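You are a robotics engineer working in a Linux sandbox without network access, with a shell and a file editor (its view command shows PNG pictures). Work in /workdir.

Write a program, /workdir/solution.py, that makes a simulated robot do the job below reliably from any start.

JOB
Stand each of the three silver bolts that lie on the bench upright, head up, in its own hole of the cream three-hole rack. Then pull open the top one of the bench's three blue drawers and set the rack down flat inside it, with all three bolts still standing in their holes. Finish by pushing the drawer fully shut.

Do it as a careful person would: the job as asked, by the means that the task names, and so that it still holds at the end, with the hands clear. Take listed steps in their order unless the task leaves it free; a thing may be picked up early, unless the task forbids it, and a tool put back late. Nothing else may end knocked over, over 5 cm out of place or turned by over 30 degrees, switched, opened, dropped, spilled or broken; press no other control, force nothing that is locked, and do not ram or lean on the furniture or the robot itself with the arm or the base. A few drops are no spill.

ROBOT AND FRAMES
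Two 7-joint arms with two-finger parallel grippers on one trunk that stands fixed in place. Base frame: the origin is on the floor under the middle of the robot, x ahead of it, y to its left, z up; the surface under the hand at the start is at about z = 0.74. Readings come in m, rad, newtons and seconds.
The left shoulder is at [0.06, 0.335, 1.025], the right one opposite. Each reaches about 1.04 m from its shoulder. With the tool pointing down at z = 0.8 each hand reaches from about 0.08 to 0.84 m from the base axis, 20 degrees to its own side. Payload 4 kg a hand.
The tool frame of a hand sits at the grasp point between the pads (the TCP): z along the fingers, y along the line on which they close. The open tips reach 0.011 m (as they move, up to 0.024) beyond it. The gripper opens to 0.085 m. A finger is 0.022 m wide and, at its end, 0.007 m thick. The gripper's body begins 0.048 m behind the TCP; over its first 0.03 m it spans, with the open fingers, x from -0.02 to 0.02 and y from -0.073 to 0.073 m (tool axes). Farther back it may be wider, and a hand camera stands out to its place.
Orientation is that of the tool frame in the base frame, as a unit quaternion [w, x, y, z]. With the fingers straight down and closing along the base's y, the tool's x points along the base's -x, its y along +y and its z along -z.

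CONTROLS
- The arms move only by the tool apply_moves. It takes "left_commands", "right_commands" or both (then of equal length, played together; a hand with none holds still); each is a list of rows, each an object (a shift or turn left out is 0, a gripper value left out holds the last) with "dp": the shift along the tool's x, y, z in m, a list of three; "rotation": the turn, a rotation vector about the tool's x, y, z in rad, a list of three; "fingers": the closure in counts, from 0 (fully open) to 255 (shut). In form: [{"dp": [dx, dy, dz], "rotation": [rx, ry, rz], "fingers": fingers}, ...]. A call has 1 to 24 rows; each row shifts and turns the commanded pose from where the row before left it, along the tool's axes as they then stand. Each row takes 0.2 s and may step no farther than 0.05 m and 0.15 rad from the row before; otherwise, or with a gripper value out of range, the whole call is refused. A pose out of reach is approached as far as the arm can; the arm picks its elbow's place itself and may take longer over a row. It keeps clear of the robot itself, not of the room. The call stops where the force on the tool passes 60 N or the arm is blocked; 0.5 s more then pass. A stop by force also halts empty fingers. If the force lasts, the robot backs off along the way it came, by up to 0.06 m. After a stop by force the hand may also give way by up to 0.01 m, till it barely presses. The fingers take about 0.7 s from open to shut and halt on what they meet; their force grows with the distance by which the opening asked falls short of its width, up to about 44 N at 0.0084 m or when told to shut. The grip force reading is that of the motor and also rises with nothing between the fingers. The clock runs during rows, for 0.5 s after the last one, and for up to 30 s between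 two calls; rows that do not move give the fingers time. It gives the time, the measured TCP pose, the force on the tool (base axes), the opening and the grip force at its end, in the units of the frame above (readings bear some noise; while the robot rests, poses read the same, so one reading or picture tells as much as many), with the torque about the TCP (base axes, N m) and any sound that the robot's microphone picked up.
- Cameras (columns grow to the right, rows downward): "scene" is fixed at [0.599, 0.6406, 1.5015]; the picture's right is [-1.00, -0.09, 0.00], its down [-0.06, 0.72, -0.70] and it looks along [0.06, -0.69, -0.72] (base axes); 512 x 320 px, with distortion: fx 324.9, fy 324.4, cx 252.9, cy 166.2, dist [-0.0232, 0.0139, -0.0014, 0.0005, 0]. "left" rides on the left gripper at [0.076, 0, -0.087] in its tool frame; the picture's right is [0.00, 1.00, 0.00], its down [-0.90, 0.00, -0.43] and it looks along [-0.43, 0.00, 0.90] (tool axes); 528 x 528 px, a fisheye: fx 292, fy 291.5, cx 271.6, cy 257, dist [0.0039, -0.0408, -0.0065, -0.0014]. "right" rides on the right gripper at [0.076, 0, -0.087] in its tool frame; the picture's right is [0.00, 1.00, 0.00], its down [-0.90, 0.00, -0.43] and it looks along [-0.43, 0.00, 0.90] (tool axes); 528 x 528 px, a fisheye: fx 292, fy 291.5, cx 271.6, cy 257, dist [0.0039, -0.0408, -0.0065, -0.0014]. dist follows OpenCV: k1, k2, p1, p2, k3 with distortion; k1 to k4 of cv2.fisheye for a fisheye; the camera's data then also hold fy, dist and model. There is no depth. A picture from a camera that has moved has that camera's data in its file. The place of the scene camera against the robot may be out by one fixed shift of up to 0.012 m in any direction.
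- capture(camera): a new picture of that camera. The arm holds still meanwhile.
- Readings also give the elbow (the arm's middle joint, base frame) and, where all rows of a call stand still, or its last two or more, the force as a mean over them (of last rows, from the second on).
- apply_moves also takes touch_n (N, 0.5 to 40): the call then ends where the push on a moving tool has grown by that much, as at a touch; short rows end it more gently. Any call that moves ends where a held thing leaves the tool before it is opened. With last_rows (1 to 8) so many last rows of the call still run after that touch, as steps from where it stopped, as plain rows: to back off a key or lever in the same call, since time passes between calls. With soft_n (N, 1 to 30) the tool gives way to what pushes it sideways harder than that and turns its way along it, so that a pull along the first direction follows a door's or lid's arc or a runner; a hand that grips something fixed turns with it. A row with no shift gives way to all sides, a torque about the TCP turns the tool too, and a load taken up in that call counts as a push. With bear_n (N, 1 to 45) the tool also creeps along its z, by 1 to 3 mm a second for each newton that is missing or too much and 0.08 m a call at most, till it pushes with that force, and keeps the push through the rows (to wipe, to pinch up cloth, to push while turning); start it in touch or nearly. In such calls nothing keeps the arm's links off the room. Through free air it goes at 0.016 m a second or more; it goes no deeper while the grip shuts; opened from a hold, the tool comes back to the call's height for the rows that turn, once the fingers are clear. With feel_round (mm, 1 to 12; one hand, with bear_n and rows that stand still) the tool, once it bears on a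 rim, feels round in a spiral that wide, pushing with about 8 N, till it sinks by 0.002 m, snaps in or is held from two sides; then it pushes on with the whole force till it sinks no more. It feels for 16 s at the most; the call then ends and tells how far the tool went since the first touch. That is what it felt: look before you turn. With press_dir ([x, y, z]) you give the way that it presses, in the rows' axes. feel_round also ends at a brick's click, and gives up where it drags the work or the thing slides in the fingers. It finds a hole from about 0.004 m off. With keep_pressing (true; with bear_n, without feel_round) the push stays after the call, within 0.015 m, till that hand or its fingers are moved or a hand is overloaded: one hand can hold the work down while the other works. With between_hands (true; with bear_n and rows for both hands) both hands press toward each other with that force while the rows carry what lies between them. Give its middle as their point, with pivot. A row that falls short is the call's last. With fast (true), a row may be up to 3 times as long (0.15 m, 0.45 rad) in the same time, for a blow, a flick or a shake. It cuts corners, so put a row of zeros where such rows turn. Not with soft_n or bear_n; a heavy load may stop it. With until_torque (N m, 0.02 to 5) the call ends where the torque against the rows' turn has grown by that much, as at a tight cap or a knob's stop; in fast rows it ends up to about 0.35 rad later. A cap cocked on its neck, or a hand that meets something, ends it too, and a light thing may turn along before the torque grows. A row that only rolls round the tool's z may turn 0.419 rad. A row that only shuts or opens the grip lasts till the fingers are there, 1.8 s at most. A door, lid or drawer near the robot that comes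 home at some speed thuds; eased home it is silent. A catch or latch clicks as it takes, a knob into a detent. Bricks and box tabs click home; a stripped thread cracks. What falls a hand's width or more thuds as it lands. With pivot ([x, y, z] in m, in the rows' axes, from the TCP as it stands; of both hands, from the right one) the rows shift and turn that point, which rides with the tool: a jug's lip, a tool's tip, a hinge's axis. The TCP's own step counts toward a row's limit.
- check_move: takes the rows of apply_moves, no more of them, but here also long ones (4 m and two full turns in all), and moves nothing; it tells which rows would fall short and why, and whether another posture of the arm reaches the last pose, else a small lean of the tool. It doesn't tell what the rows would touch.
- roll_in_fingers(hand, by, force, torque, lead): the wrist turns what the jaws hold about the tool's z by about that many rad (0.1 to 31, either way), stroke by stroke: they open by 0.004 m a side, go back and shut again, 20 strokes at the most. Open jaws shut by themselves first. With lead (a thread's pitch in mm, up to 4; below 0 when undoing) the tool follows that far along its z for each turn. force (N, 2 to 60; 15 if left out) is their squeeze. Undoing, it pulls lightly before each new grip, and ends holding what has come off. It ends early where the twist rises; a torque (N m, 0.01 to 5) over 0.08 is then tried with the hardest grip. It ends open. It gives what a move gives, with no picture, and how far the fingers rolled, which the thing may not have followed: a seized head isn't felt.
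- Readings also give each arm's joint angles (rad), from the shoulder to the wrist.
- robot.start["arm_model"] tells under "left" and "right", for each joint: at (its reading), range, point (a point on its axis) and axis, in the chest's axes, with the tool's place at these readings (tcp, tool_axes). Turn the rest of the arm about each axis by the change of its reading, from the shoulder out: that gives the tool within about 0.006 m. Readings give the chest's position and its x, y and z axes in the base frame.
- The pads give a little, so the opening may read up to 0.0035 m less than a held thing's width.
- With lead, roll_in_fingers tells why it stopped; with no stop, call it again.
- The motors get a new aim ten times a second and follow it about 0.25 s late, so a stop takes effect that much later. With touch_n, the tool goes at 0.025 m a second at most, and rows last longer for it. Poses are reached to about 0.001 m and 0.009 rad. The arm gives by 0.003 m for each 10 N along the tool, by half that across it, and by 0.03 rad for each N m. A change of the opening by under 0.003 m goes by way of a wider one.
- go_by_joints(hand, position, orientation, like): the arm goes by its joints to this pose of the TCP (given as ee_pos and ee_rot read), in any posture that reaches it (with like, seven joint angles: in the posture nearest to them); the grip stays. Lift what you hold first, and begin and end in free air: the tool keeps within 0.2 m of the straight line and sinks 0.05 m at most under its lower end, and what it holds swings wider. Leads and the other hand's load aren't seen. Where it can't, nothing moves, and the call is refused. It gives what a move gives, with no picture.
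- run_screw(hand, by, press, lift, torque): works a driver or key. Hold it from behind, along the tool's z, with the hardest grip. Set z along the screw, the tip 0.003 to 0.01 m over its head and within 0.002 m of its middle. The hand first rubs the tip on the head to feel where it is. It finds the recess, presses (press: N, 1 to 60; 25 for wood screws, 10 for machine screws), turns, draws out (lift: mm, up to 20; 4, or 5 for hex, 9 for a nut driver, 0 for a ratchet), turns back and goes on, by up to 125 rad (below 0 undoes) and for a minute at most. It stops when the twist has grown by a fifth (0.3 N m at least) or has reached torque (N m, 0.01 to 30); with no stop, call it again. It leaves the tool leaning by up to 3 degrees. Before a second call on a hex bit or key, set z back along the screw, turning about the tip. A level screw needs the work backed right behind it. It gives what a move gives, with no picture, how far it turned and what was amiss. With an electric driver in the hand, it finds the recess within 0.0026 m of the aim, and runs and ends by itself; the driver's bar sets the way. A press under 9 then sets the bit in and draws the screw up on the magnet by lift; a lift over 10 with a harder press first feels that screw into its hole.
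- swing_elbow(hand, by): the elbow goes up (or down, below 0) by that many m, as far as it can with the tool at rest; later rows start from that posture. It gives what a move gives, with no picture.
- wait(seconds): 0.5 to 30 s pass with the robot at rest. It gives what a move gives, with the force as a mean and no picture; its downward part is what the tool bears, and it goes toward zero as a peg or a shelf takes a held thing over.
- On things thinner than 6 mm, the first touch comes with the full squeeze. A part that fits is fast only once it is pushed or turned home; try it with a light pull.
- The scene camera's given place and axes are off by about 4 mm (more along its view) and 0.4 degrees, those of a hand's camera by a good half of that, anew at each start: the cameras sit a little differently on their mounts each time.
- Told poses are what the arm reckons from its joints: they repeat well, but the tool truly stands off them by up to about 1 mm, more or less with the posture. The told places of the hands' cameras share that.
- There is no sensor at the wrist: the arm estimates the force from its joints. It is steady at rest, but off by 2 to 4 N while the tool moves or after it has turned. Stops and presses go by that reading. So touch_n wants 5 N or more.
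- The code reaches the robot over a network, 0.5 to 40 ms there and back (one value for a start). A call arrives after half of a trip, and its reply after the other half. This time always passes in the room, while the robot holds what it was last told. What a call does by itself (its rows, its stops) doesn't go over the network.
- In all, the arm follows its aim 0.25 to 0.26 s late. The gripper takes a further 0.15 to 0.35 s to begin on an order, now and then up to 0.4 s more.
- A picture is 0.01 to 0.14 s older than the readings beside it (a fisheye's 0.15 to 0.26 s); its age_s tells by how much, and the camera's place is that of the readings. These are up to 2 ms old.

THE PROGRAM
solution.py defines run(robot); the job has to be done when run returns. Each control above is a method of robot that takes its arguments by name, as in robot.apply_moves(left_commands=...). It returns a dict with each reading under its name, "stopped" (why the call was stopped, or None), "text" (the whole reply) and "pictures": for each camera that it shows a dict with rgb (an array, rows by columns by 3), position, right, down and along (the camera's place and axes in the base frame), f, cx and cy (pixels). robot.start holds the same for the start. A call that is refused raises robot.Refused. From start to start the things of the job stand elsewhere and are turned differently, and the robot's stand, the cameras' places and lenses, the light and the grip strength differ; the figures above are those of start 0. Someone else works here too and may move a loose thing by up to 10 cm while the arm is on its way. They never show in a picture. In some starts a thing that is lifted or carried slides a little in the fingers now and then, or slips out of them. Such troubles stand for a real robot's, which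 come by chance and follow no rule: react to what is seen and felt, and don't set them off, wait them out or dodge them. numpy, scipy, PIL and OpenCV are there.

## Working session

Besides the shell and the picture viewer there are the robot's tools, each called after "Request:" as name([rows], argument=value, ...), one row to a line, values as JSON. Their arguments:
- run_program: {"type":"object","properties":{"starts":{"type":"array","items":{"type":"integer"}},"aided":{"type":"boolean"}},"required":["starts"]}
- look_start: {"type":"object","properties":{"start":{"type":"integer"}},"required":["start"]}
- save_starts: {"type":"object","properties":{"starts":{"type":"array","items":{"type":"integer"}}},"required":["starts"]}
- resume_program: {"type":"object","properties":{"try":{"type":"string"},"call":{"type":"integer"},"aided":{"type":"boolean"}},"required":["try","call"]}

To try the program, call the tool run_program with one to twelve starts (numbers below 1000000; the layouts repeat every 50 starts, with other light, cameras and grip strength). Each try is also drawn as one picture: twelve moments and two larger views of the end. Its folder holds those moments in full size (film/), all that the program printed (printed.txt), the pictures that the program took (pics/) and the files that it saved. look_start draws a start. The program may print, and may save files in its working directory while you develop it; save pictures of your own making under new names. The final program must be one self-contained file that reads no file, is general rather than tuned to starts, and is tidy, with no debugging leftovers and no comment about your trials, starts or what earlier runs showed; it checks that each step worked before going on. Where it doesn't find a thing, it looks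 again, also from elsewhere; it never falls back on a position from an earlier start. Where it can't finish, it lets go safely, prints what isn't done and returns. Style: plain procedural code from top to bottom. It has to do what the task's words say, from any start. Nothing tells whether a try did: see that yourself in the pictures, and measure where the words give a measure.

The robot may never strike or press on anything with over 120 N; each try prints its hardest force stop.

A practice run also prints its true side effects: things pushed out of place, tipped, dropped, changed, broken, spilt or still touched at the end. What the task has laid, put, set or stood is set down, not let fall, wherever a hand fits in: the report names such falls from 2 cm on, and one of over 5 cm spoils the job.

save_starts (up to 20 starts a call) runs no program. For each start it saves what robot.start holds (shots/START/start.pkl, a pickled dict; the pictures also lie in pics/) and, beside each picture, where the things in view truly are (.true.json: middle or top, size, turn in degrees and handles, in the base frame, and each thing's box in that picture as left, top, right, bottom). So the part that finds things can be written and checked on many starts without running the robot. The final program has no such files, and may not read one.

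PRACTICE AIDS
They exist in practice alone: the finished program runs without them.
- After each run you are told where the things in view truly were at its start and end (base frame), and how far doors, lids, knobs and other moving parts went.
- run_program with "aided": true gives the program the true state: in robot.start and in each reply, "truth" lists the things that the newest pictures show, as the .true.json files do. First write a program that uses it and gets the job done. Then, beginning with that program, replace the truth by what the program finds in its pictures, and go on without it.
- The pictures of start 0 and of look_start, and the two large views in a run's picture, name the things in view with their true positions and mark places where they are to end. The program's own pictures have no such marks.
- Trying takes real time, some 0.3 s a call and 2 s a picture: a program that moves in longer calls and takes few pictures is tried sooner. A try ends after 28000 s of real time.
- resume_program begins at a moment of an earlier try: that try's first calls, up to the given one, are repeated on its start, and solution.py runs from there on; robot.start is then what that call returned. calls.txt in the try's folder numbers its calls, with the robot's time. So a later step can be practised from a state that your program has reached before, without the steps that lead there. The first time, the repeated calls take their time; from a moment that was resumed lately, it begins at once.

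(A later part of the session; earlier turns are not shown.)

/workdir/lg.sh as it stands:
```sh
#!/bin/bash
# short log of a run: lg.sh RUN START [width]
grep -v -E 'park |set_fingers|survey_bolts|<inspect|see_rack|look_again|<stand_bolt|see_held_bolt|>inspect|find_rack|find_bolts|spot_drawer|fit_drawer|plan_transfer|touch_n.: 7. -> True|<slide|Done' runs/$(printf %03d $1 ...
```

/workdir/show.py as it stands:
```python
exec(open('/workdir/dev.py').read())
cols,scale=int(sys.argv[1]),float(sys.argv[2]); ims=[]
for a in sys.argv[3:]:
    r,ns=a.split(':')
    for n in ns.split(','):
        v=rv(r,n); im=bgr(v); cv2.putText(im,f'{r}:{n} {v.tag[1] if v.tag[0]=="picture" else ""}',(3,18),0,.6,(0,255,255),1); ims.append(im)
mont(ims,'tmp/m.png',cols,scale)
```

Request:
run_program(starts=[2,5,34,11,6,8,19,37,30,33,22,14], aided=true)

```text
start 2: the program ran to its end; ended at 419 s after 196 calls; force stops 0; side effects: none; picture: runs/012_start2/film.png
truly, at the start (base frame, m): bolt middle [0.504, -0.465, 0.749], turned -170.0 degrees; first rack hole top [1.004, -0.027, 0.748], turned 146.0 degrees; bolt middle [0.624, -0.271, 0.749], turned 179.0 degrees; second rack hole top [0.957, -0.097, 0.748], turned 146.0 degrees; bolt middle [0.595, -0.528, 0.749], turned 154.0 degrees; third rack hole top [0.909, -0.167, 0.748], turned 146.0 degrees; top bench drawer middle [0.892, -0.185, 0.604], slid to 0.0 (shut 0.0, open 0.42); rotor rack middle [0.957, -0.097, 0.76], turned 146.0 degrees
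truly, at the end (base frame, m): bolt middle [1.003, -0.028, 0.777], turned -178.0 degrees; first rack hole top [1.004, -0.027, 0.748], turned 146.0 degrees; bolt middle [0.952, -0.097, 0.777], turned 172.0 degrees; second rack hole top [0.957, -0.097, 0.748], turned 146.0 degrees; bolt middle [0.905, -0.167, 0.777], turned 168.0 degrees; third rack hole top [0.909, -0.167, 0.748], turned 146.0 degrees; top bench drawer middle [0.708, -0.001, 0.604], slid to 0.2602 (shut 0.0, open 0.42); rotor rack middle [0.957, -0.097, 0.76], turned 146.0 degrees; top bench drawer top [0.749, -0.042, 0.567], turned 135.0 degrees; ball bearing middle [0.569, -0.697, 0.745], turned -1.0 degrees; ball bearing middle [0.64, -0.704, 0.745], turned 131.0 degrees; end shield middle [0.513, -0.979, 0.755], turned 133.0 degrees; wound stator middle [0.661, -0.873, 0.793], turned -116.0 degrees; ball bearing middle [0.407, -1.036, 0.745], turned 60.0 degrees
truly, parts that move: top bench drawer slides from 0 (shut) to 420 (open) mm: 0 at the start, 0 to 260.2 on the way, 260.2 at the end; kitchen scale tare button slides from 0 (shut) to 2 (open) mm: -0 at the start, -0 to -0 on the way, -0 at the end; middle bench drawer slides from 0 (shut) to 420 (open) mm: 0 at the start, 0 to 0 on the way, 0 at the end
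Stopped: the rack could not be carried to the drawer. Not done: set the rack in the drawer; shut the drawer.
real 554 cpu 47

start 5: the program ran to its end; ended at 317 s after 176 calls; force stops 0; side effects: none; picture: runs/012_start5/film.png
truly, at the start (base frame, m): bolt middle [0.658, -0.183, 0.749], turned -121.0 degrees; first rack hole top [0.871, -0.065, 0.748], turned -43.0 degrees; bolt middle [0.577, -0.342, 0.749], turned 68.0 degrees; second rack hole top [0.928, -0.002, 0.748], turned -43.0 degrees; bolt middle [0.659, -0.328, 0.749], turned -75.0 degrees; third rack hole top [0.986, 0.06, 0.748], turned -43.0 degrees; top bench drawer middle [0.928, -0.15, 0.604], slid to 0.0 (shut 0.0, open 0.42); rotor rack middle [0.928, -0.002, 0.76], turned -43.0 degrees
truly, at the end (base frame, m): top bench drawer middle [0.928, -0.15, 0.604], slid to -0.0 (shut 0.0, open 0.42); ball bearing middle [0.605, -0.661, 0.745], turned -1.0 degrees; ball bearing middle [0.442, -1.001, 0.745], turned 60.0 degrees; end shield middle [0.548, -0.944, 0.755], turned 133.0 degrees; ball bearing middle [0.675, -0.668, 0.745], turned 131.0 degrees; wound stator middle [0.696, -0.838, 0.793], turned -116.0 degrees; tester power switch middle [0.424, -1.11, 0.803], turned to 0.0 degrees (shut 0.0, open 90.0)
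truly, parts that move: top bench drawer slides from 0 (shut) to 420 (open) mm: 0 at the start, 0 to 260.1 on the way, -0 at the end; tester power switch turns from 0 (shut) to 90 (open) degrees: 0 at the start, 0 to 0 on the way, 0 at the end; kitchen scale tare button slides from 0 (shut) to 2 (open) mm: -0 at the start, -0 to -0 on the way, -0 at the end; middle bench drawer slides from 0 (shut) to 420 (open) mm: 0 at the start, 0 to 0 on the way, 0 at the end; bottom bench drawer slides from 0 (shut) to 420 (open) mm: 0 at the start, 0 to 0 on the way, 0 at the end
real 467 cpu 37

start 34: the program ran to its end; ended at 318 s after 195 calls; force stops 0; side effects: none; picture: runs/012_start34/film.png
truly, at the start (base frame, m): bolt middle [0.807, -0.152, 0.749], turned -41.0 degrees; first rack hole top [0.963, -0.083, 0.748], turned -12.0 degrees; bolt middle [0.755, -0.177, 0.749], turned -99.0 degrees; second rack hole top [0.98, 0.0, 0.748], turned -12.0 degrees; bolt middle [0.625, -0.345, 0.749], turned -177.0 degrees; third rack hole top [0.997, 0.083, 0.748], turned -12.0 degrees; top bench drawer middle [0.928, -0.15, 0.604], slid to 0.0 (shut 0.0, open 0.42); rotor rack middle [0.98, 0.0, 0.76], turned -12.0 degrees
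truly, at the end (base frame, m): bolt middle [0.959, -0.083, 0.777], turned 178.0 degrees; first rack hole top [0.963, -0.083, 0.748], turned -12.0 degrees; bolt middle [0.976, 0.001, 0.777], turned 171.0 degrees; second rack hole top [0.98, 0.0, 0.748], turned -12.0 degrees; bolt middle [0.995, 0.082, 0.777], turned -170.0 degrees; third rack hole top [0.997, 0.083, 0.748], turned -12.0 degrees; top bench drawer middle [0.745, 0.033, 0.604], slid to 0.2589 (shut 0.0, open 0.42); rotor rack middle [0.98, 0.0, 0.76], turned -12.0 degrees; top bench drawer top [0.786, -0.008, 0.567], turned 135.0 degrees; ball bearing middle [0.605, -0.661, 0.745], turned -1.0 degrees; ball bearing middle [0.442, -1.001, 0.745], turned 60.0 degrees; end shield middle [0.548, -0.944, 0.755], turned 133.0 degrees; ball bearing middle [0.675, -0.668, 0.745], turned 131.0 degrees; wound stator middle [0.696, -0.838, 0.793], turned -116.0 degrees; tester power switch middle [0.424, -1.11, 0.803], turned to 0.0 degrees (shut 0.0, open 90.0)
truly, parts that move: top bench drawer slides from 0 (shut) to 420 (open) mm: 0 at the start, 0 to 258.9 on the way, 258.9 at the end; kitchen scale tare button slides from 0 (shut) to 2 (open) mm: -0 at the start, -0 to -0 on the way, -0 at the end; middle bench drawer slides from 0 (shut) to 420 (open) mm: 0 at the start, 0 to 0 on the way, 0 at the end; bottom bench drawer slides from 0 (shut) to 420 (open) mm: 0 at the start, 0 to 0 on the way, 0 at the end; tester power switch turns from 0 (shut) to 90 (open) degrees: 0 at the start, 0 to 0 on the way, 0 at the end
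Stopped: the rack could not be carried to the drawer. Not done: set the rack in the drawer; shut the drawer.
real 452 cpu 41

start 11: the program ran to its end; ended at 244 s after 144 calls; force stops 0; side effects: none; picture: runs/012_start11/film.png
truly, at the start (base frame, m): bolt middle [0.419, -0.57, 0.749], turned -115.0 degrees; first rack hole top [0.597, -0.655, 0.748], turned -109.0 degrees; bolt middle [0.222, -0.685, 0.749], turned 80.0 degrees; second rack hole top [0.678, -0.682, 0.748], turned -109.0 degrees; bolt middle [0.176, -0.584, 0.749], turned 129.0 degrees; third rack hole top [0.759, -0.709, 0.748], turned -109.0 degrees; top bench drawer middle [0.55, -0.712, 0.604], slid to 0.0 (shut 0.0, open 0.42); rotor rack middle [0.678, -0.682, 0.76], turned -109.0 degrees; kitchen scale tare button middle [0.435, -0.834, 0.759], slid to -0.0 (shut 0.0, open 0.002); bare stator core middle [0.288, -0.878, 0.76], turned -102.0 degrees; kitchen scale middle [0.49, -0.92, 0.749], turned 180.0 degrees
truly, at the end (base frame, m): bolt middle [0.467, -0.669, 0.604], turned 131.0 degrees; bolt middle [0.551, -0.672, 0.604], turned 155.0 degrees; bolt middle [0.636, -0.668, 0.604], turned 125.0 degrees; top bench drawer middle [0.55, -0.712, 0.604], slid to 0.0 (shut 0.0, open 0.42); rotor rack middle [0.553, -0.67, 0.587], turned -89.0 degrees; kitchen scale tare button middle [0.435, -0.834, 0.759], slid to -0.0 (shut 0.0, open 0.002); bare stator core middle [0.288, -0.878, 0.76], turned -102.0 degrees; bare stator core middle [0.128, -0.868, 0.76], turned 171.0 degrees; kitchen scale middle [0.49, -0.92, 0.749], turned 180.0 degrees
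truly, parts that move: top bench drawer slides from 0 (shut) to 420 (open) mm: 0 at the start, 0 to 258.2 on the way, 0 at the end; kitchen scale tare button slides from 0 (shut) to 2 (open) mm: -0 at the start, -0 to -0 on the way, -0 at the end; middle bench drawer slides from 0 (shut) to 420 (open) mm: 0 at the start, 0 to 0 on the way, 0 at the end; bottom bench drawer slides from 0 (shut) to 420 (open) mm: 0 at the start, 0 to 0 on the way, 0 at the end
real 388 cpu 27

start 6: the program ran to its end; ended at 332 s after 182 calls; force stops 0; side effects: none; picture: runs/012_start6/film.png
truly, at the start (base frame, m): bolt middle [0.726, -0.285, 0.749], turned -172.0 degrees; first rack hole top [0.966, -0.035, 0.748], turned 124.0 degrees; bolt middle [0.524, -0.308, 0.749], turned -6.0 degrees; second rack hole top [0.896, -0.083, 0.748], turned 124.0 degrees; bolt middle [0.696, -0.378, 0.749], turned -95.0 degrees; third rack hole top [0.826, -0.131, 0.748], turned 124.0 degrees; top bench drawer middle [0.892, -0.114, 0.604], slid to 0.0 (shut 0.0, open 0.42); rotor rack middle [0.896, -0.083, 0.76], turned 124.0 degrees; bare stator core middle [0.704, -0.523, 0.76], turned -144.0 degrees; ball bearing middle [0.569, -0.626, 0.745], turned -1.0 degrees; bare stator core middle [0.825, -0.417, 0.76], turned -57.0 degrees; ball bearing middle [0.64, -0.633, 0.745], turned 131.0 degrees; bare stator core middle [0.784, -0.674, 0.76], turned 137.0 degrees; kitchen scale tare button middle [0.897, -0.282, 0.759], slid to -0.0 (shut 0.0, open 0.002)
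truly, at the end (base frame, m): top bench drawer middle [0.892, -0.114, 0.604], slid to 0.0 (shut 0.0, open 0.42); ball bearing middle [0.569, -0.626, 0.745], turned -1.0 degrees; end shield middle [0.513, -0.909, 0.755], turned 133.0 degrees; ball bearing middle [0.407, -0.965, 0.745], turned 60.0 degrees; wound stator middle [0.661, -0.803, 0.793], turned -116.0 degrees; ball bearing middle [0.64, -0.633, 0.745], turned 131.0 degrees; tester power switch middle [0.389, -1.075, 0.803], turned to 0.0 degrees (shut 0.0, open 90.0)
truly, parts that move: top bench drawer slides from 0 (shut) to 420 (open) mm: 0 at the start, 0 to 260.4 on the way, 0 at the end; kitchen scale tare button slides from 0 (shut) to 2 (open) mm: -0 at the start, -0 to -0 on the way, -0 at the end; tester power switch turns from 0 (shut) to 90 (open) degrees: 0 at the start, 0 to 0 on the way, 0 at the end; middle bench drawer slides from 0 (shut) to 420 (open) mm: 0 at the start, 0 to 0 on the way, 0 at the end; bottom bench drawer slides from 0 (shut) to 420 (open) mm: 0 at the start, 0 to 0 on the way, 0 at the end
real 484 cpu 45

start 8: the program ran to its end; ended at 307 s after 171 calls; force stops 0; side effects: none; picture: runs/012_start8/film.png
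truly, at the start (base frame, m): bolt middle [0.629, -0.434, 0.749], turned -157.0 degrees; first rack hole top [0.943, 0.155, 0.748], turned 171.0 degrees; bolt middle [0.692, -0.339, 0.749], turned -173.0 degrees; second rack hole top [0.93, 0.071, 0.748], turned 171.0 degrees; bolt middle [0.765, -0.093, 0.749], turned -156.0 degrees; third rack hole top [0.916, -0.013, 0.748], turned 171.0 degrees; top bench drawer middle [0.928, -0.079, 0.604], slid to 0.0 (shut 0.0, open 0.42); rotor rack middle [0.93, 0.071, 0.76], turned 171.0 degrees; bare stator core middle [0.74, -0.487, 0.76], turned -144.0 degrees
truly, at the end (base frame, m): top bench drawer middle [0.928, -0.079, 0.604], slid to -0.0 (shut 0.0, open 0.42); ball bearing middle [0.442, -0.93, 0.745], turned 60.0 degrees; end shield middle [0.548, -0.873, 0.755], turned 133.0 degrees; tester power switch middle [0.424, -1.039, 0.803], turned to 0.0 degrees (shut 0.0, open 90.0); ball bearing middle [0.605, -0.59, 0.745], turned -1.0 degrees; bare stator core middle [0.202, -1.022, 0.76], turned 0.0 degrees; wound stator middle [0.696, -0.767, 0.793], turned -116.0 degrees; ball bearing middle [0.675, -0.598, 0.745], turned 131.0 degrees
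truly, parts that move: top bench drawer slides from 0 (shut) to 420 (open) mm: 0 at the start, 0 to 261.7 on the way, -0 at the end; kitchen scale tare button slides from 0 (shut) to 2 (open) mm: -0 at the start, -0 to -0 on the way, -0 at the end; middle bench drawer slides from 0 (shut) to 420 (open) mm: 0 at the start, 0 to 0 on the way, 0 at the end; bottom bench drawer slides from 0 (shut) to 420 (open) mm: 0 at the start, 0 to 0 on the way, 0 at the end; tester power switch turns from 0 (shut) to 90 (open) degrees: 0 at the start, 0 to 0 on the way, 0 at the end
real 443 cpu 32

start 19: the program ran to its end; ended at 367 s after 210 calls; force stops 0; side effects: none; picture: runs/012_start19/film.png
truly, at the start (base frame, m): bolt middle [0.626, -0.44, 0.749], turned -135.0 degrees; first rack hole top [0.883, -0.159, 0.748], turned -18.0 degrees; bolt middle [0.724, -0.054, 0.749], turned -151.0 degrees; second rack hole top [0.909, -0.078, 0.748], turned -18.0 degrees; bolt middle [0.641, -0.277, 0.749], turned -57.0 degrees; third rack hole top [0.935, 0.002, 0.748], turned -18.0 degrees; top bench drawer middle [0.892, -0.114, 0.604], slid to 0.0 (shut 0.0, open 0.42); rotor rack middle [0.909, -0.078, 0.76], turned -18.0 degrees
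truly, at the end (base frame, m): top bench drawer middle [0.892, -0.114, 0.604], slid to -0.0 (shut 0.0, open 0.42); ball bearing middle [0.569, -0.626, 0.745], turned -1.0 degrees; end shield middle [0.513, -0.909, 0.755], turned 133.0 degrees; ball bearing middle [0.407, -0.965, 0.745], turned 60.0 degrees; wound stator middle [0.661, -0.803, 0.793], turned -116.0 degrees; ball bearing middle [0.64, -0.633, 0.745], turned 131.0 degrees; tester power switch middle [0.389, -1.075, 0.803], turned to 0.0 degrees (shut 0.0, open 90.0); bare stator core middle [0.166, -1.057, 0.76], turned 0.0 degrees
truly, parts that move: top bench drawer slides from 0 (shut) to 420 (open) mm: 0 at the start, 0 to 258.8 on the way, -0 at the end; kitchen scale tare button slides from 0 (shut) to 2 (open) mm: -0 at the start, -0 to -0 on the way, -0 at the end; middle bench drawer slides from 0 (shut) to 420 (open) mm: 0 at the start, 0 to 0 on the way, 0 at the end; bottom bench drawer slides from 0 (shut) to 420 (open) mm: 0 at the start, 0 to 0 on the way, 0 at the end; tester power switch turns from 0 (shut) to 90 (open) degrees: 0 at the start, 0 to 0 on the way, 0 at the end
real 518 cpu 53

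start 37: the program ran to its end; ended at 319 s after 169 calls; force stops 0; side effects: none; picture: runs/012_start37/film.png
truly, at the start (base frame, m): bolt middle [0.693, -0.313, 0.749], turned 25.0 degrees; first rack hole top [0.913, 0.066, 0.748], turned -146.0 degrees; bolt middle [0.624, -0.279, 0.749], turned -58.0 degrees; second rack hole top [0.96, -0.005, 0.748], turned -146.0 degrees; bolt middle [0.764, -0.123, 0.749], turned 7.0 degrees; third rack hole top [1.007, -0.076, 0.748], turned -146.0 degrees; top bench drawer middle [0.963, -0.114, 0.604], slid to 0.0 (shut 0.0, open 0.42); rotor rack middle [0.96, -0.005, 0.76], turned -146.0 degrees
truly, at the end (base frame, m): top bench drawer middle [0.963, -0.114, 0.604], slid to 0.0 (shut 0.0, open 0.42); ball bearing middle [0.477, -0.965, 0.745], turned 60.0 degrees; end shield middle [0.583, -0.909, 0.755], turned 133.0 degrees; ball bearing middle [0.64, -0.626, 0.745], turned -1.0 degrees; tester power switch middle [0.46, -1.075, 0.803], turned to 0.0 degrees (shut 0.0, open 90.0); bare stator core middle [0.237, -1.057, 0.76], turned 0.0 degrees
truly, parts that move: top bench drawer slides from 0 (shut) to 420 (open) mm: 0 at the start, 0 to 260.5 on the way, 0 at the end; kitchen scale tare button slides from 0 (shut) to 2 (open) mm: -0 at the start, -0 to -0 on the way, -0 at the end; middle bench drawer slides from 0 (shut) to 420 (open) mm: 0 at the start, 0 to 0 on the way, 0 at the end; bottom bench drawer slides from 0 (shut) to 420 (open) mm: 0 at the start, 0 to 0 on the way, 0 at the end; tester power switch turns from 0 (shut) to 90 (open) degrees: 0 at the start, 0 to 0 on the way, 0 at the end
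real 468 cpu 32

start 30: the program ran to its end; ended at 290 s after 168 calls; force stops 0; side effects: none; picture: runs/012_start30/film.png
truly, at the start (base frame, m): bolt middle [0.376, -0.633, 0.749], turned 79.0 degrees; first rack hole top [0.728, -0.655, 0.748], turned 102.0 degrees; bolt middle [0.156, -0.618, 0.749], turned -48.0 degrees; second rack hole top [0.645, -0.673, 0.748], turned 102.0 degrees; bolt middle [0.361, -0.762, 0.749], turned 8.0 degrees; third rack hole top [0.562, -0.69, 0.748], turned 102.0 degrees; top bench drawer middle [0.5, -0.712, 0.604], slid to 0.0 (shut 0.0, open 0.42); rotor rack middle [0.645, -0.673, 0.76], turned 102.0 degrees; kitchen scale tare button middle [0.385, -0.834, 0.759], slid to -0.0 (shut 0.0, open 0.002)
truly, at the end (base frame, m): bolt middle [0.589, -0.669, 0.604], turned 109.0 degrees; bolt middle [0.506, -0.667, 0.604], turned 69.0 degrees; bolt middle [0.42, -0.668, 0.604], turned 92.0 degrees; top bench drawer middle [0.5, -0.712, 0.604], slid to 0.0 (shut 0.0, open 0.42); rotor rack middle [0.506, -0.671, 0.587], turned 90.0 degrees; kitchen scale tare button middle [0.385, -0.834, 0.759], slid to -0.0 (shut 0.0, open 0.002); bare stator core middle [0.239, -0.878, 0.76], turned -102.0 degrees; kitchen scale middle [0.44, -0.92, 0.749], turned -180.0 degrees; bare stator core middle [0.079, -0.868, 0.76], turned 171.0 degrees; route card middle [0.65, -0.86, 0.74], turned -177.0 degrees
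truly, parts that move: top bench drawer slides from 0 (shut) to 420 (open) mm: 0 at the start, 0 to 257.9 on the way, 0 at the end; kitchen scale tare button slides from 0 (shut) to 2 (open) mm: -0 at the start, -0 to -0 on the way, -0 at the end; middle bench drawer slides from 0 (shut) to 420 (open) mm: 0 at the start, 0 to 0 on the way, 0 at the end; bottom bench drawer slides from 0 (shut) to 420 (open) mm: 0 at the start, 0 to 0 on the way, 0 at the end
real 435 cpu 40

start 33: the program ran to its end; ended at 382 s after 203 calls; force stops 0; side effects: none; picture: runs/012_start33/film.png
truly, at the start (base frame, m): bolt middle [0.691, -0.213, 0.749], turned 104.0 degrees; first rack hole top [0.982, -0.03, 0.748], turned 44.0 degrees; bolt middle [0.631, -0.287, 0.749], turned -93.0 degrees; second rack hole top [0.923, 0.031, 0.748], turned 44.0 degrees; bolt middle [0.735, -0.083, 0.749], turned 146.0 degrees; third rack hole top [0.865, 0.093, 0.748], turned 44.0 degrees; top bench drawer middle [0.928, -0.079, 0.604], slid to 0.0 (shut 0.0, open 0.42); rotor rack middle [0.923, 0.031, 0.76], turned 44.0 degrees
truly, at the end (base frame, m): top bench drawer middle [0.928, -0.079, 0.604], slid to 0.0 (shut 0.0, open 0.42); ball bearing middle [0.442, -0.93, 0.745], turned 60.0 degrees; end shield middle [0.548, -0.873, 0.755], turned 133.0 degrees; tester power switch middle [0.424, -1.039, 0.803], turned to 0.0 degrees (shut 0.0, open 90.0); ball bearing middle [0.605, -0.59, 0.745], turned -1.0 degrees; bare stator core middle [0.202, -1.022, 0.76], turned 0.0 degrees; wound stator middle [0.696, -0.767, 0.793], turned -116.0 degrees; ball bearing middle [0.675, -0.598, 0.745], turned 131.0 degrees
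truly, parts that move: top bench drawer slides from 0 (shut) to 420 (open) mm: 0 at the start, 0 to 260.1 on the way, 0 at the end; tester power switch turns from 0 (shut) to 90 (open) degrees: 0 at the start, 0 to 0 on the way, 0 at the end; kitchen scale tare button slides from 0 (shut) to 2 (open) mm: -0 at the start, -0 to -0 on the way, -0 at the end; middle bench drawer slides from 0 (shut) to 420 (open) mm: 0 at the start, 0 to 0 on the way, 0 at the end; bottom bench drawer slides from 0 (shut) to 420 (open) mm: 0 at the start, 0 to 0 on the way, 0 at the end
real 558 cpu 43

start 22: the program ran to its end; ended at 332 s after 170 calls; force stops 0; side effects: none; picture: runs/012_start22/film.png
truly, at the start (base frame, m): bolt middle [0.604, -0.245, 0.749], turned 47.0 degrees; first rack hole top [0.861, 0.084, 0.748], turned -152.0 degrees; bolt middle [0.524, -0.288, 0.749], turned 37.0 degrees; second rack hole top [0.901, 0.008, 0.748], turned -152.0 degrees; bolt middle [0.713, -0.098, 0.749], turned 42.0 degrees; third rack hole top [0.94, -0.067, 0.748], turned -152.0 degrees; top bench drawer middle [0.928, -0.079, 0.604], slid to 0.0 (shut 0.0, open 0.42); rotor rack middle [0.901, 0.008, 0.76], turned -152.0 degrees; bare stator core middle [0.74, -0.487, 0.76], turned -144.0 degrees
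truly, at the end (base frame, m): top bench drawer middle [0.928, -0.079, 0.604], slid to 0.0 (shut 0.0, open 0.42); ball bearing middle [0.442, -0.93, 0.745], turned 60.0 degrees; end shield middle [0.548, -0.873, 0.755], turned 133.0 degrees; tester power switch middle [0.424, -1.039, 0.803], turned to 0.0 degrees (shut 0.0, open 90.0); ball bearing middle [0.605, -0.59, 0.745], turned -1.0 degrees; bare stator core middle [0.202, -1.022, 0.76], turned 0.0 degrees; wound stator middle [0.696, -0.767, 0.793], turned -116.0 degrees; ball bearing middle [0.675, -0.598, 0.745], turned 131.0 degrees
truly, parts that move: top bench drawer slides from 0 (shut) to 420 (open) mm: 0 at the start, 0 to 259.1 on the way, 0 at the end; kitchen scale tare button slides from 0 (shut) to 2 (open) mm: -0 at the start, -0 to -0 on the way, -0 at the end; middle bench drawer slides from 0 (shut) to 420 (open) mm: 0 at the start, 0 to 0 on the way, 0 at the end; tester power switch turns from 0 (shut) to 90 (open) degrees: 0 at the start, 0 to 0 on the way, 0 at the end
real 487 cpu 35

start 14: the program ran to its end; ended at 371 s after 198 calls; force stops 0; side effects: none; picture: runs/012_start14/film.png
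truly, at the start (base frame, m): bolt middle [0.521, -0.364, 0.749], turned -109.0 degrees; first rack hole top [0.986, 0.03, 0.748], turned 151.0 degrees; bolt middle [0.536, -0.252, 0.749], turned 99.0 degrees; second rack hole top [0.945, -0.045, 0.748], turned 151.0 degrees; bolt middle [0.706, -0.227, 0.749], turned -123.0 degrees; third rack hole top [0.905, -0.119, 0.748], turned 151.0 degrees; top bench drawer middle [0.892, -0.114, 0.604], slid to 0.0 (shut 0.0, open 0.42); rotor rack middle [0.945, -0.045, 0.76], turned 151.0 degrees; bare stator core middle [0.704, -0.523, 0.76], turned -144.0 degrees
truly, at the end (base frame, m): top bench drawer middle [0.892, -0.114, 0.604], slid to 0.0 (shut 0.0, open 0.42); ball bearing middle [0.569, -0.626, 0.745], turned -1.0 degrees; end shield middle [0.513, -0.909, 0.755], turned 133.0 degrees; ball bearing middle [0.407, -0.965, 0.745], turned 60.0 degrees; wound stator middle [0.661, -0.803, 0.793], turned -116.0 degrees; ball bearing middle [0.64, -0.633, 0.745], turned 131.0 degrees; tester power switch middle [0.389, -1.075, 0.803], turned to 0.0 degrees (shut 0.0, open 90.0)
truly, parts that move: top bench drawer slides from 0 (shut) to 420 (open) mm: 0 at the start, 0 to 261.5 on the way, 0 at the end; kitchen scale tare button slides from 0 (shut) to 2 (open) mm: -0 at the start, -0 to -0 on the way, -0 at the end; middle bench drawer slides from 0 (shut) to 420 (open) mm: 0 at the start, 0 to 0 on the way, 0 at the end; bottom bench drawer slides from 0 (shut) to 420 (open) mm: 0 at the start, 0 to 0 on the way, 0 at the end; tester power switch turns from 0 (shut) to 90 (open) degrees: 0 at the start, 0 to 0 on the way, 0 at the end
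real 543 cpu 47
```

```bash
cd /workdir; ./lg.sh 12 2 200 | tail -32 | head -14; echo; ./lg.sh 12 34 200 | tail -14 | head -8; echo; grep -h HELD runs/012*/log.txt | awk '{gsub(/[\[\]]/,""); dx=$4-$9; dz=$6-$10; da=$7-$11; if (dx*dx>6||(dz+1.5)^2>6||da*da>9) print}'; grep -c -E 'STANDERR|REFUSED' runs/012*/log.txt | grep -v ':0'; grep -h NOTE runs/012*/log.txt | cut -c18- | sort | uniq -c | sort -rn | head -5
```

```text
 RACKERR v31 True [-0.477 0.821] -0.1 0 [0.957, -0.097, 0.76]
 313.1 standing_bolts v31 -> (True True True) 
 313.1 >bring_rack_nearer (left right)
 313.1 >grip_rack left ([0.946 -0.091 0.846 -0.443 1.04 0] ..17.. [0.764 -0.192 0.771 -0.443 1.04 0] [0.764 -0.192 0.846 -0.443 1.04 0])
 RACKERR v32 False [-0.477 0.821] -0.1 0 [0.957, -0.097, 0.76]
 324.9 <grip_rack -> False 
 324.9 <bring_rack_nearer -> True 
 RACKERR v33 True [-0.516 0.802] -0.1 0 [0.957, -0.097, 0.76]
 336.3 standing_bolts v33 -> (True True True) 
 336.3 >bring_rack_nearer (left right)
 336.3 >grip_rack left ([0.946 -0.091 0.846 -0.443 1.04 0] ..17.. [0.764 -0.192 0.771 -0.443 1.04 0] [0.764 -0.192 0.846 -0.443 1.04 0])
 RACKERR v34 False [-0.516 0.802] -0.1 0 [0.957, -0.097, 0.76]
 349.1 <grip_rack -> False 
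 349.1 <bring_rack_nearer -> True 

 RACKERR v37 False [0.735 1.085] 0.4 0 [0.98, 0.0, 0.76]
 300.1 <grip_rack -> False 
 300.1 <bring_rack_nearer -> True 
 RACKERR v38 True [1.034 1.214] 0.4 0 [0.98, 0.0, 0.76]
 304.5 standing_bolts v38 -> (True True True) 
 304.5 >bring_rack_nearer (left right)
 304.5 >grip_rack left ([0.970 0.005 0.846 -0.342 1.04 0] ..17.. [0.774 -0.147 0.771 -0.742 1.04 0] [0.774 -0.147 0.846 -0.742 1.04 0])
 RACKERR v39 False [1.034 1.214] 0.4 0 [0.98, 0.0, 0.76]

       HELD v22 true -2.314 0.54 23.58 -30 est -4.368 22.01 29.8
       HELD v17 true -6.278 -0.8358 21.14 19 est -5.032 22.21 29.9
       HELD v17 true -5.251 -1.085 22.38 -17 est -4.959 20.43 33.9
       HELD v15 true -5.276 1.166 23.98 -29 est -5.934 21.23 29.2
       HELD v26 true -3.985 0.3477 23.09 -34 est -5.018 21.41 34.3
      4  heard: thud
      1 stopped in row 9 (right hand): the held thing left the tool; the commanded pose is now the measured one
      1 stopped in row 8 (right hand): the held thing left the tool; the commanded pose is now the measured one
      1 stopped in row 12 (right hand): the held thing left the tool; the commanded pose is now the measured one
      1  stopped in row 8 (right hand): the held thing left the tool; the commanded pose is now the measured one
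```

```bash
cd /workdir && grep -n -E 'NOTE' runs/012*/log.txt | cut -c1-120; grep HELD runs/012*/log.txt | grep -E 'v17 true \[-6.278|v17 true \[-5.251|v22 true \[-2.314|v15 true \[-5.276' | cut -c1-140; for s in $(grep -l 'left the tool' runs/012*/log.txt); do echo $s; grep -B5 -A9 'NOTE.*left the tool' $s | grep -v -E 'park|set_fingers|see_rack' | sed -E 's/ q \[[^]]*\]//; s/ +/ /g' | cut -c1-210; done
```

```text
runs/012_start11/log.txt:122:       NOTE 181.5 stopped in row 8 (right hand): the held thing left the tool; the commande
runs/012_start19/log.txt:90:       NOTE 140.2 stopped in row 14 (right hand): the held thing left the tool; the commande
runs/012_start22/log.txt:184:       NOTE 317.1 heard: thud
runs/012_start30/log.txt:60:       NOTE 89.8 stopped in row 12 (right hand): the held thing left the tool; the commanded
runs/012_start33/log.txt:32:       NOTE 58.9 stopped in row 9 (right hand): the held thing left the tool; the commanded 
runs/012_start33/log.txt:232:       NOTE 365.1 heard: thud
runs/012_start5/log.txt:187:       NOTE 302.6 heard: thud
runs/012_start6/log.txt:32:       NOTE 52.7 stopped in row 8 (right hand): the held thing left the tool; the commanded p
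runs/012_start6/log.txt:90:       NOTE 142.6 stopped in row 7 (right hand): the held thing left the tool; the commanded 
runs/012_start6/log.txt:215:       NOTE 317.7 heard: thud
runs/012_start19/log.txt:       HELD v22 true [-2.314 0.54 23.58] -30 est [-4.368 22.01] 29.8
runs/012_start30/log.txt:       HELD v17 true [-6.278 -0.8358 21.14] 19 est [-5.032 22.21] 29.9
runs/012_start33/log.txt:       HELD v17 true [-5.251 -1.085 22.38] -17 est [-4.959 20.43] 33.9
runs/012_start6/log.txt:       HELD v15 true [-5.276 1.166 23.98] -29 est [-5.934 21.23] 29.2
runs/012_start11/log.txt
 176.8 move right ([0.6782 -0.6821 0.7734 -0.5159 0 0]) {'touch_n': 7} -> True at [0.6783 -0.6823 0.7732 -0.5176 0.001 -0.0039] F [0.2, 1.1, -1.0] [None]
 178.1 take right [0.6782 -0.6821 0.7734 -0.5159 0 0] 0.04 -> True 
 178.1 <grip_rack -> True 
 178.1 >carry right [0.6782 -0.6821 0.74 2.818] <(68, 4)> [0.5531 -0.4123 0.567 -3.133] 0.054 0.075
 NOTE 181.5 stopped in row 8 (right hand): the held thing left the tool; the commanded pose is now the measured one
 181.5 move right ([0.6783 -0.6823 0.8103 -0.5176 0.001 -0.0039] [0.6156 -0.5474 0.8103 -0.3515 0.001 -0.0039] [0.553 -0.4124 0.8103 -6.469 0.001 -0.0039] [0.553 -0.4124 0.6303 -6.469 0.001 -0.0039]) 0.03 -> Fa
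 183.9 <carry -> False 
 183.9 >inspect_rack right
 187.9 find_rack (v21) [0.6782 -0.6821 0.74 2.818] 0.4 () -> [0.6638 -0.6466 0.74 2.909] 
 RACKERR v21 True [1.788 -0.573] -0.3 0 [0.662, -0.646, 0.76]
runs/012_start19/log.txt
 BOLTERR v18 [ 0.6 -0.6 -2. ] -0.0 close
 130.3 find_bolts v18 [0.6417 -0.2765 0.747 2.17 0.07] 0.06 0.78 -> ([0.6412 -0.2761 0.747 2.166 0.07]) 
 134.5 move right ([0.6362 -0.2688 0.7674 2.166 -0.19 0]) {'touch_n': 7} -> True at [0.6358 -0.2689 0.7672 2.168 -0.1873 0.0028] F [1.1, -0.7, 0.4] [None]
 135.8 take right [0.6362 -0.2688 0.7674 2.166 -0.19 0] 0.01 -> True 
 NOTE 140.2 stopped in row 14 (right hand): the held thing left the tool; the commanded pose is now the measured one
 140.2 move right ([0.6363 -0.2692 0.7973 2.168 -0.1855 0.0038] [0.725 -0.1872 0.8254 1.229 0.3072 0.0019] [0.8138 -0.1052 0.8534 0.2897 0.8 0] [0.8138 -0.1052 0.8534 0.2897 0.8 0]) -> False at [0.7753 -0.1373 
 140.2 <stand_bolt -> None 
 140.2 >inspect_rack right
 RACKERR v19 True [-0.9839 0.4503] 0.0 0 [0.909, -0.078, 0.76]
 144.4 standing_bolts v19 [0.908 -0.0775 0.74 1.257] -> (False False True) 
 144.4 <inspect_rack -> v19 
runs/012_start30/log.txt
 BOLTERR v13 [ 0.1 0.4 -2. ] 0.4 close
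 79.2 find_bolts v13 [0.3628 -0.7633 0.747 3.302 0.07] 0.06 0.78 -> ([0.361 -0.7624 0.747 3.308 0.07]) 
 84.5 move right ([0.3522 -0.7639 0.7674 3.308 -0.19 0]) {'touch_n': 7} -> True at [0.3525 -0.7637 0.7668 -2.978 -0.1905 0.0056] F [0.3, -0.4, 1.7] [None]
 85.8 take right [0.3522 -0.7639 0.7674 3.308 -0.19 0] 0.01 -> True 
 NOTE 89.8 stopped in row 12 (right hand): the held thing left the tool; the commanded pose is now the measured one
 89.8 move right ([0.3521 -0.7642 0.7964 -2.978 -0.1885 0.0054] ..5.. [0.5739 -0.6082 0.853 -0.7295 0.8 0] [0.5739 -0.6082 0.853 -0.7295 0.8 0]) -> False at [0.4168 -0.7179 0.8128 -1.677 -0.1919 0.0054] F [-0.8
 89.8 <stand_bolt -> None 
 89.8 >inspect_rack right
 RACKERR v14 True [1.979 -0.2446] 0.0 0 [0.645, -0.673, 0.76]
 95.3 standing_bolts v14 [0.647 -0.6732 0.74 0.2094] -> (False False True) 
 95.3 <inspect_rack -> v14 
runs/012_start33/log.txt
 BOLTERR v9 [ 0.5 -1. -2. ] -0.8 close
 48.9 find_bolts v9 [0.6329 -0.2871 0.747 1.532 0.07] 0.06 0.78 -> ([0.632 -0.2865 0.747 1.524 0.07]) 
 53.7 move right ([0.6324 -0.2777 0.7674 1.524 -0.19 0]) {'touch_n': 7} -> True at [0.6322 -0.2782 0.767 1.53 -0.1914 0.006] F [-1.8, -1.0, 2.1] [None]
 55.7 take right [0.6324 -0.2777 0.7674 1.524 -0.19 0] 0.01 -> True 
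 NOTE 58.9 stopped in row 9 (right hand): the held thing left the tool; the commanded pose is now the measured one
 58.9 move right ([0.6323 -0.2779 0.7972 1.528 -0.1828 0.0032] [0.7611 -0.1694 0.8254 0.9211 0.3086 0.0016] [0.8899 -0.0608 0.8535 0.3137 0.8 0] [0.8899 -0.0608 0.8535 0.3137 0.8 0]) -> False at [0.7842 -0.147 
 58.9 <stand_bolt -> None 
 58.9 >inspect_rack right
 RACKERR v10 True [0.5526 0.9847] -0.2 0 [0.923, 0.031, 0.76]
 63.3 standing_bolts v10 [0.9236 0.032 0.74 2.336] -> (False False False) 
 63.3 <inspect_rack -> v10 
runs/012_start6/log.txt
 BOLTERR v9 [-0.1 -1.7 -2. ] -0.1 close
 44.4 find_bolts v9 [0.5247 -0.3063 0.747 3.05 0.07] 0.06 0.78 -> ([0.5243 -0.3063 0.747 3.055 0.07]) 
 48.3 move right ([0.5155 -0.3055 0.7674 3.055 -0.19 0]) {'touch_n': 7} -> True at [0.5152 -0.306 0.768 3.053 -0.1905 -0.0004] F [0.7, -0.7, 1.4] [None]
 49.6 take right [0.5155 -0.3055 0.7674 3.055 -0.19 0] 0.01 -> True 
 NOTE 52.7 stopped in row 8 (right hand): the held thing left the tool; the commanded pose is now the measured one
 52.7 move right ([0.5155 -0.3059 0.7977 3.053 -0.1883 -0.0023] [0.6943 -0.1853 0.8258 1.684 0.3059 -0.0012] [0.8731 -0.0647 0.8539 0.3154 0.8 0] [0.8731 -0.0647 0.8539 0.3154 0.8 0]) -> False at [0.6185 -0.236
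 52.7 <stand_bolt -> None 
 52.7 >inspect_rack right
 RACKERR v10 True [0.1242 0.5548] 0.3 0 [0.896, -0.083, 0.76]
 59.5 standing_bolts v10 [0.8961 -0.0824 0.74 0.5983] -> (False False False) 
 59.5 <inspect_rack -> v10 
--
 BOLTERR v18 [ 0.4 -1.1 -2. ] 0.0 close
 132.8 find_bolts v18 [0.6981 -0.3781 0.747 1.501 0.07] 0.06 0.78 -> ([0.6971 -0.3776 0.747 1.503 0.07]) 
 138.3 move right ([0.6977 -0.3688 0.7674 1.503 -0.19 0]) {'touch_n': 7} -> True at [0.6979 -0.3683 0.7673 1.501 -0.19 0.0019] F [0.2, 1.2, 1.8] [None]
 139.7 take right [0.6977 -0.3688 0.7674 1.503 -0.19 0] 0.01 -> True 
 NOTE 142.6 stopped in row 7 (right hand): the held thing left the tool; the commanded pose is now the measured one
 142.6 move right ([0.6975 -0.368 0.7971 1.501 -0.19 0.0019] [0.7501 -0.2389 0.8255 0.8947 0.305 0.001] [0.8028 -0.1099 0.8539 0.2881 0.8 0] [0.8028 -0.1099 0.8539 0.2881 0.8 0]) -> False at [0.7468 -0.2477 0.8
 142.6 <stand_bolt -> None 
 142.6 >inspect_rack right
 RACKERR v19 True [0.3761 0.7607] 0.3 0 [0.896, -0.083, 0.76]
 147.5 standing_bolts v19 [0.8964 -0.0822 0.74 0.5984] -> (False False True) 
 147.5 <inspect_rack -> v19 
```

```bash
cd /workdir && python3 show.py 3 0.8 12.2:32 12.34:37 12.5:25; grep -h -A3 '>grip_rack' runs/012_start5/log.txt | grep -E 'RACKERR|grip_rack' | cut -c1-100;  grep -h HELD runs/01[12]*/log.txt | awk '{gsub(/[\[\]]/,""); printf "%.0f,%.0f,%.0f ", $4-$9, $6-$10, $7-$11}'
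```

```text
 219.6  >grip_rack  left ([0.9216 0.0048 0.8496 -0.7144 0.78 0] ..17.. [0.766 -0.1225 0.7746 -0.7144
       RACKERR v26 True [1.16 -0.3817] 0.3 0 [0.928, -0.002, 0.76]
 253.6 >grip_rack  right ([0.7704 -0.1288 0.8496 0.2761 0.13 0] ..8.. [0.697 0.0451 0.6016 0.2372 0.
       RACKERR v28 True [0.6709 0.1189] 0.1 0 [0.771, -0.13, 0.76]
-0,-2,0 -0,-2,-0 0,-1,-0 -0,-1,0 -2,1,-1 0,-2,0 -0,-1,-0 -0,-2,-0 -1,-2,0 0,-2,-0 1,-2,-0 0,-2,-0 -1,-2,-0 -0,-2,-0 0,-1,0 -0,-2,-0 -1,0,-1 -1,-2,-0 -0,-2,0 0,-2,0 0,-1,0 -0,-1,-0 -1,-1,0 -0,-1,-0 0,-1,-1 -0,-1,0 -0,-1,-0 -1,-2,-0 -0,-2,-0 -1,-2,0 1,-2,-0 2,2,-60 1,-1,1 0,-2,0 -0,-1,-0 0,-2,-0 -1,-2,-0 0,-1,-1 0,-1,-0 -1,-1,-0 -1,-1,-11 -2,-1,0 -0,-2,0 -0,2,-51 -0,-2,-0 -0,-2,-1 0,-1,-0 0,-1,-0 -1,-2,0 -0,-1,0 -0,-2,0 0,-2,-0 0,-2,-0 -0,-1,-0 -1,-1,-0 1,3,-58 -0,-2,0 1,2,-68 0,-2,-0 1,-1,0 0,-1,-0 
```

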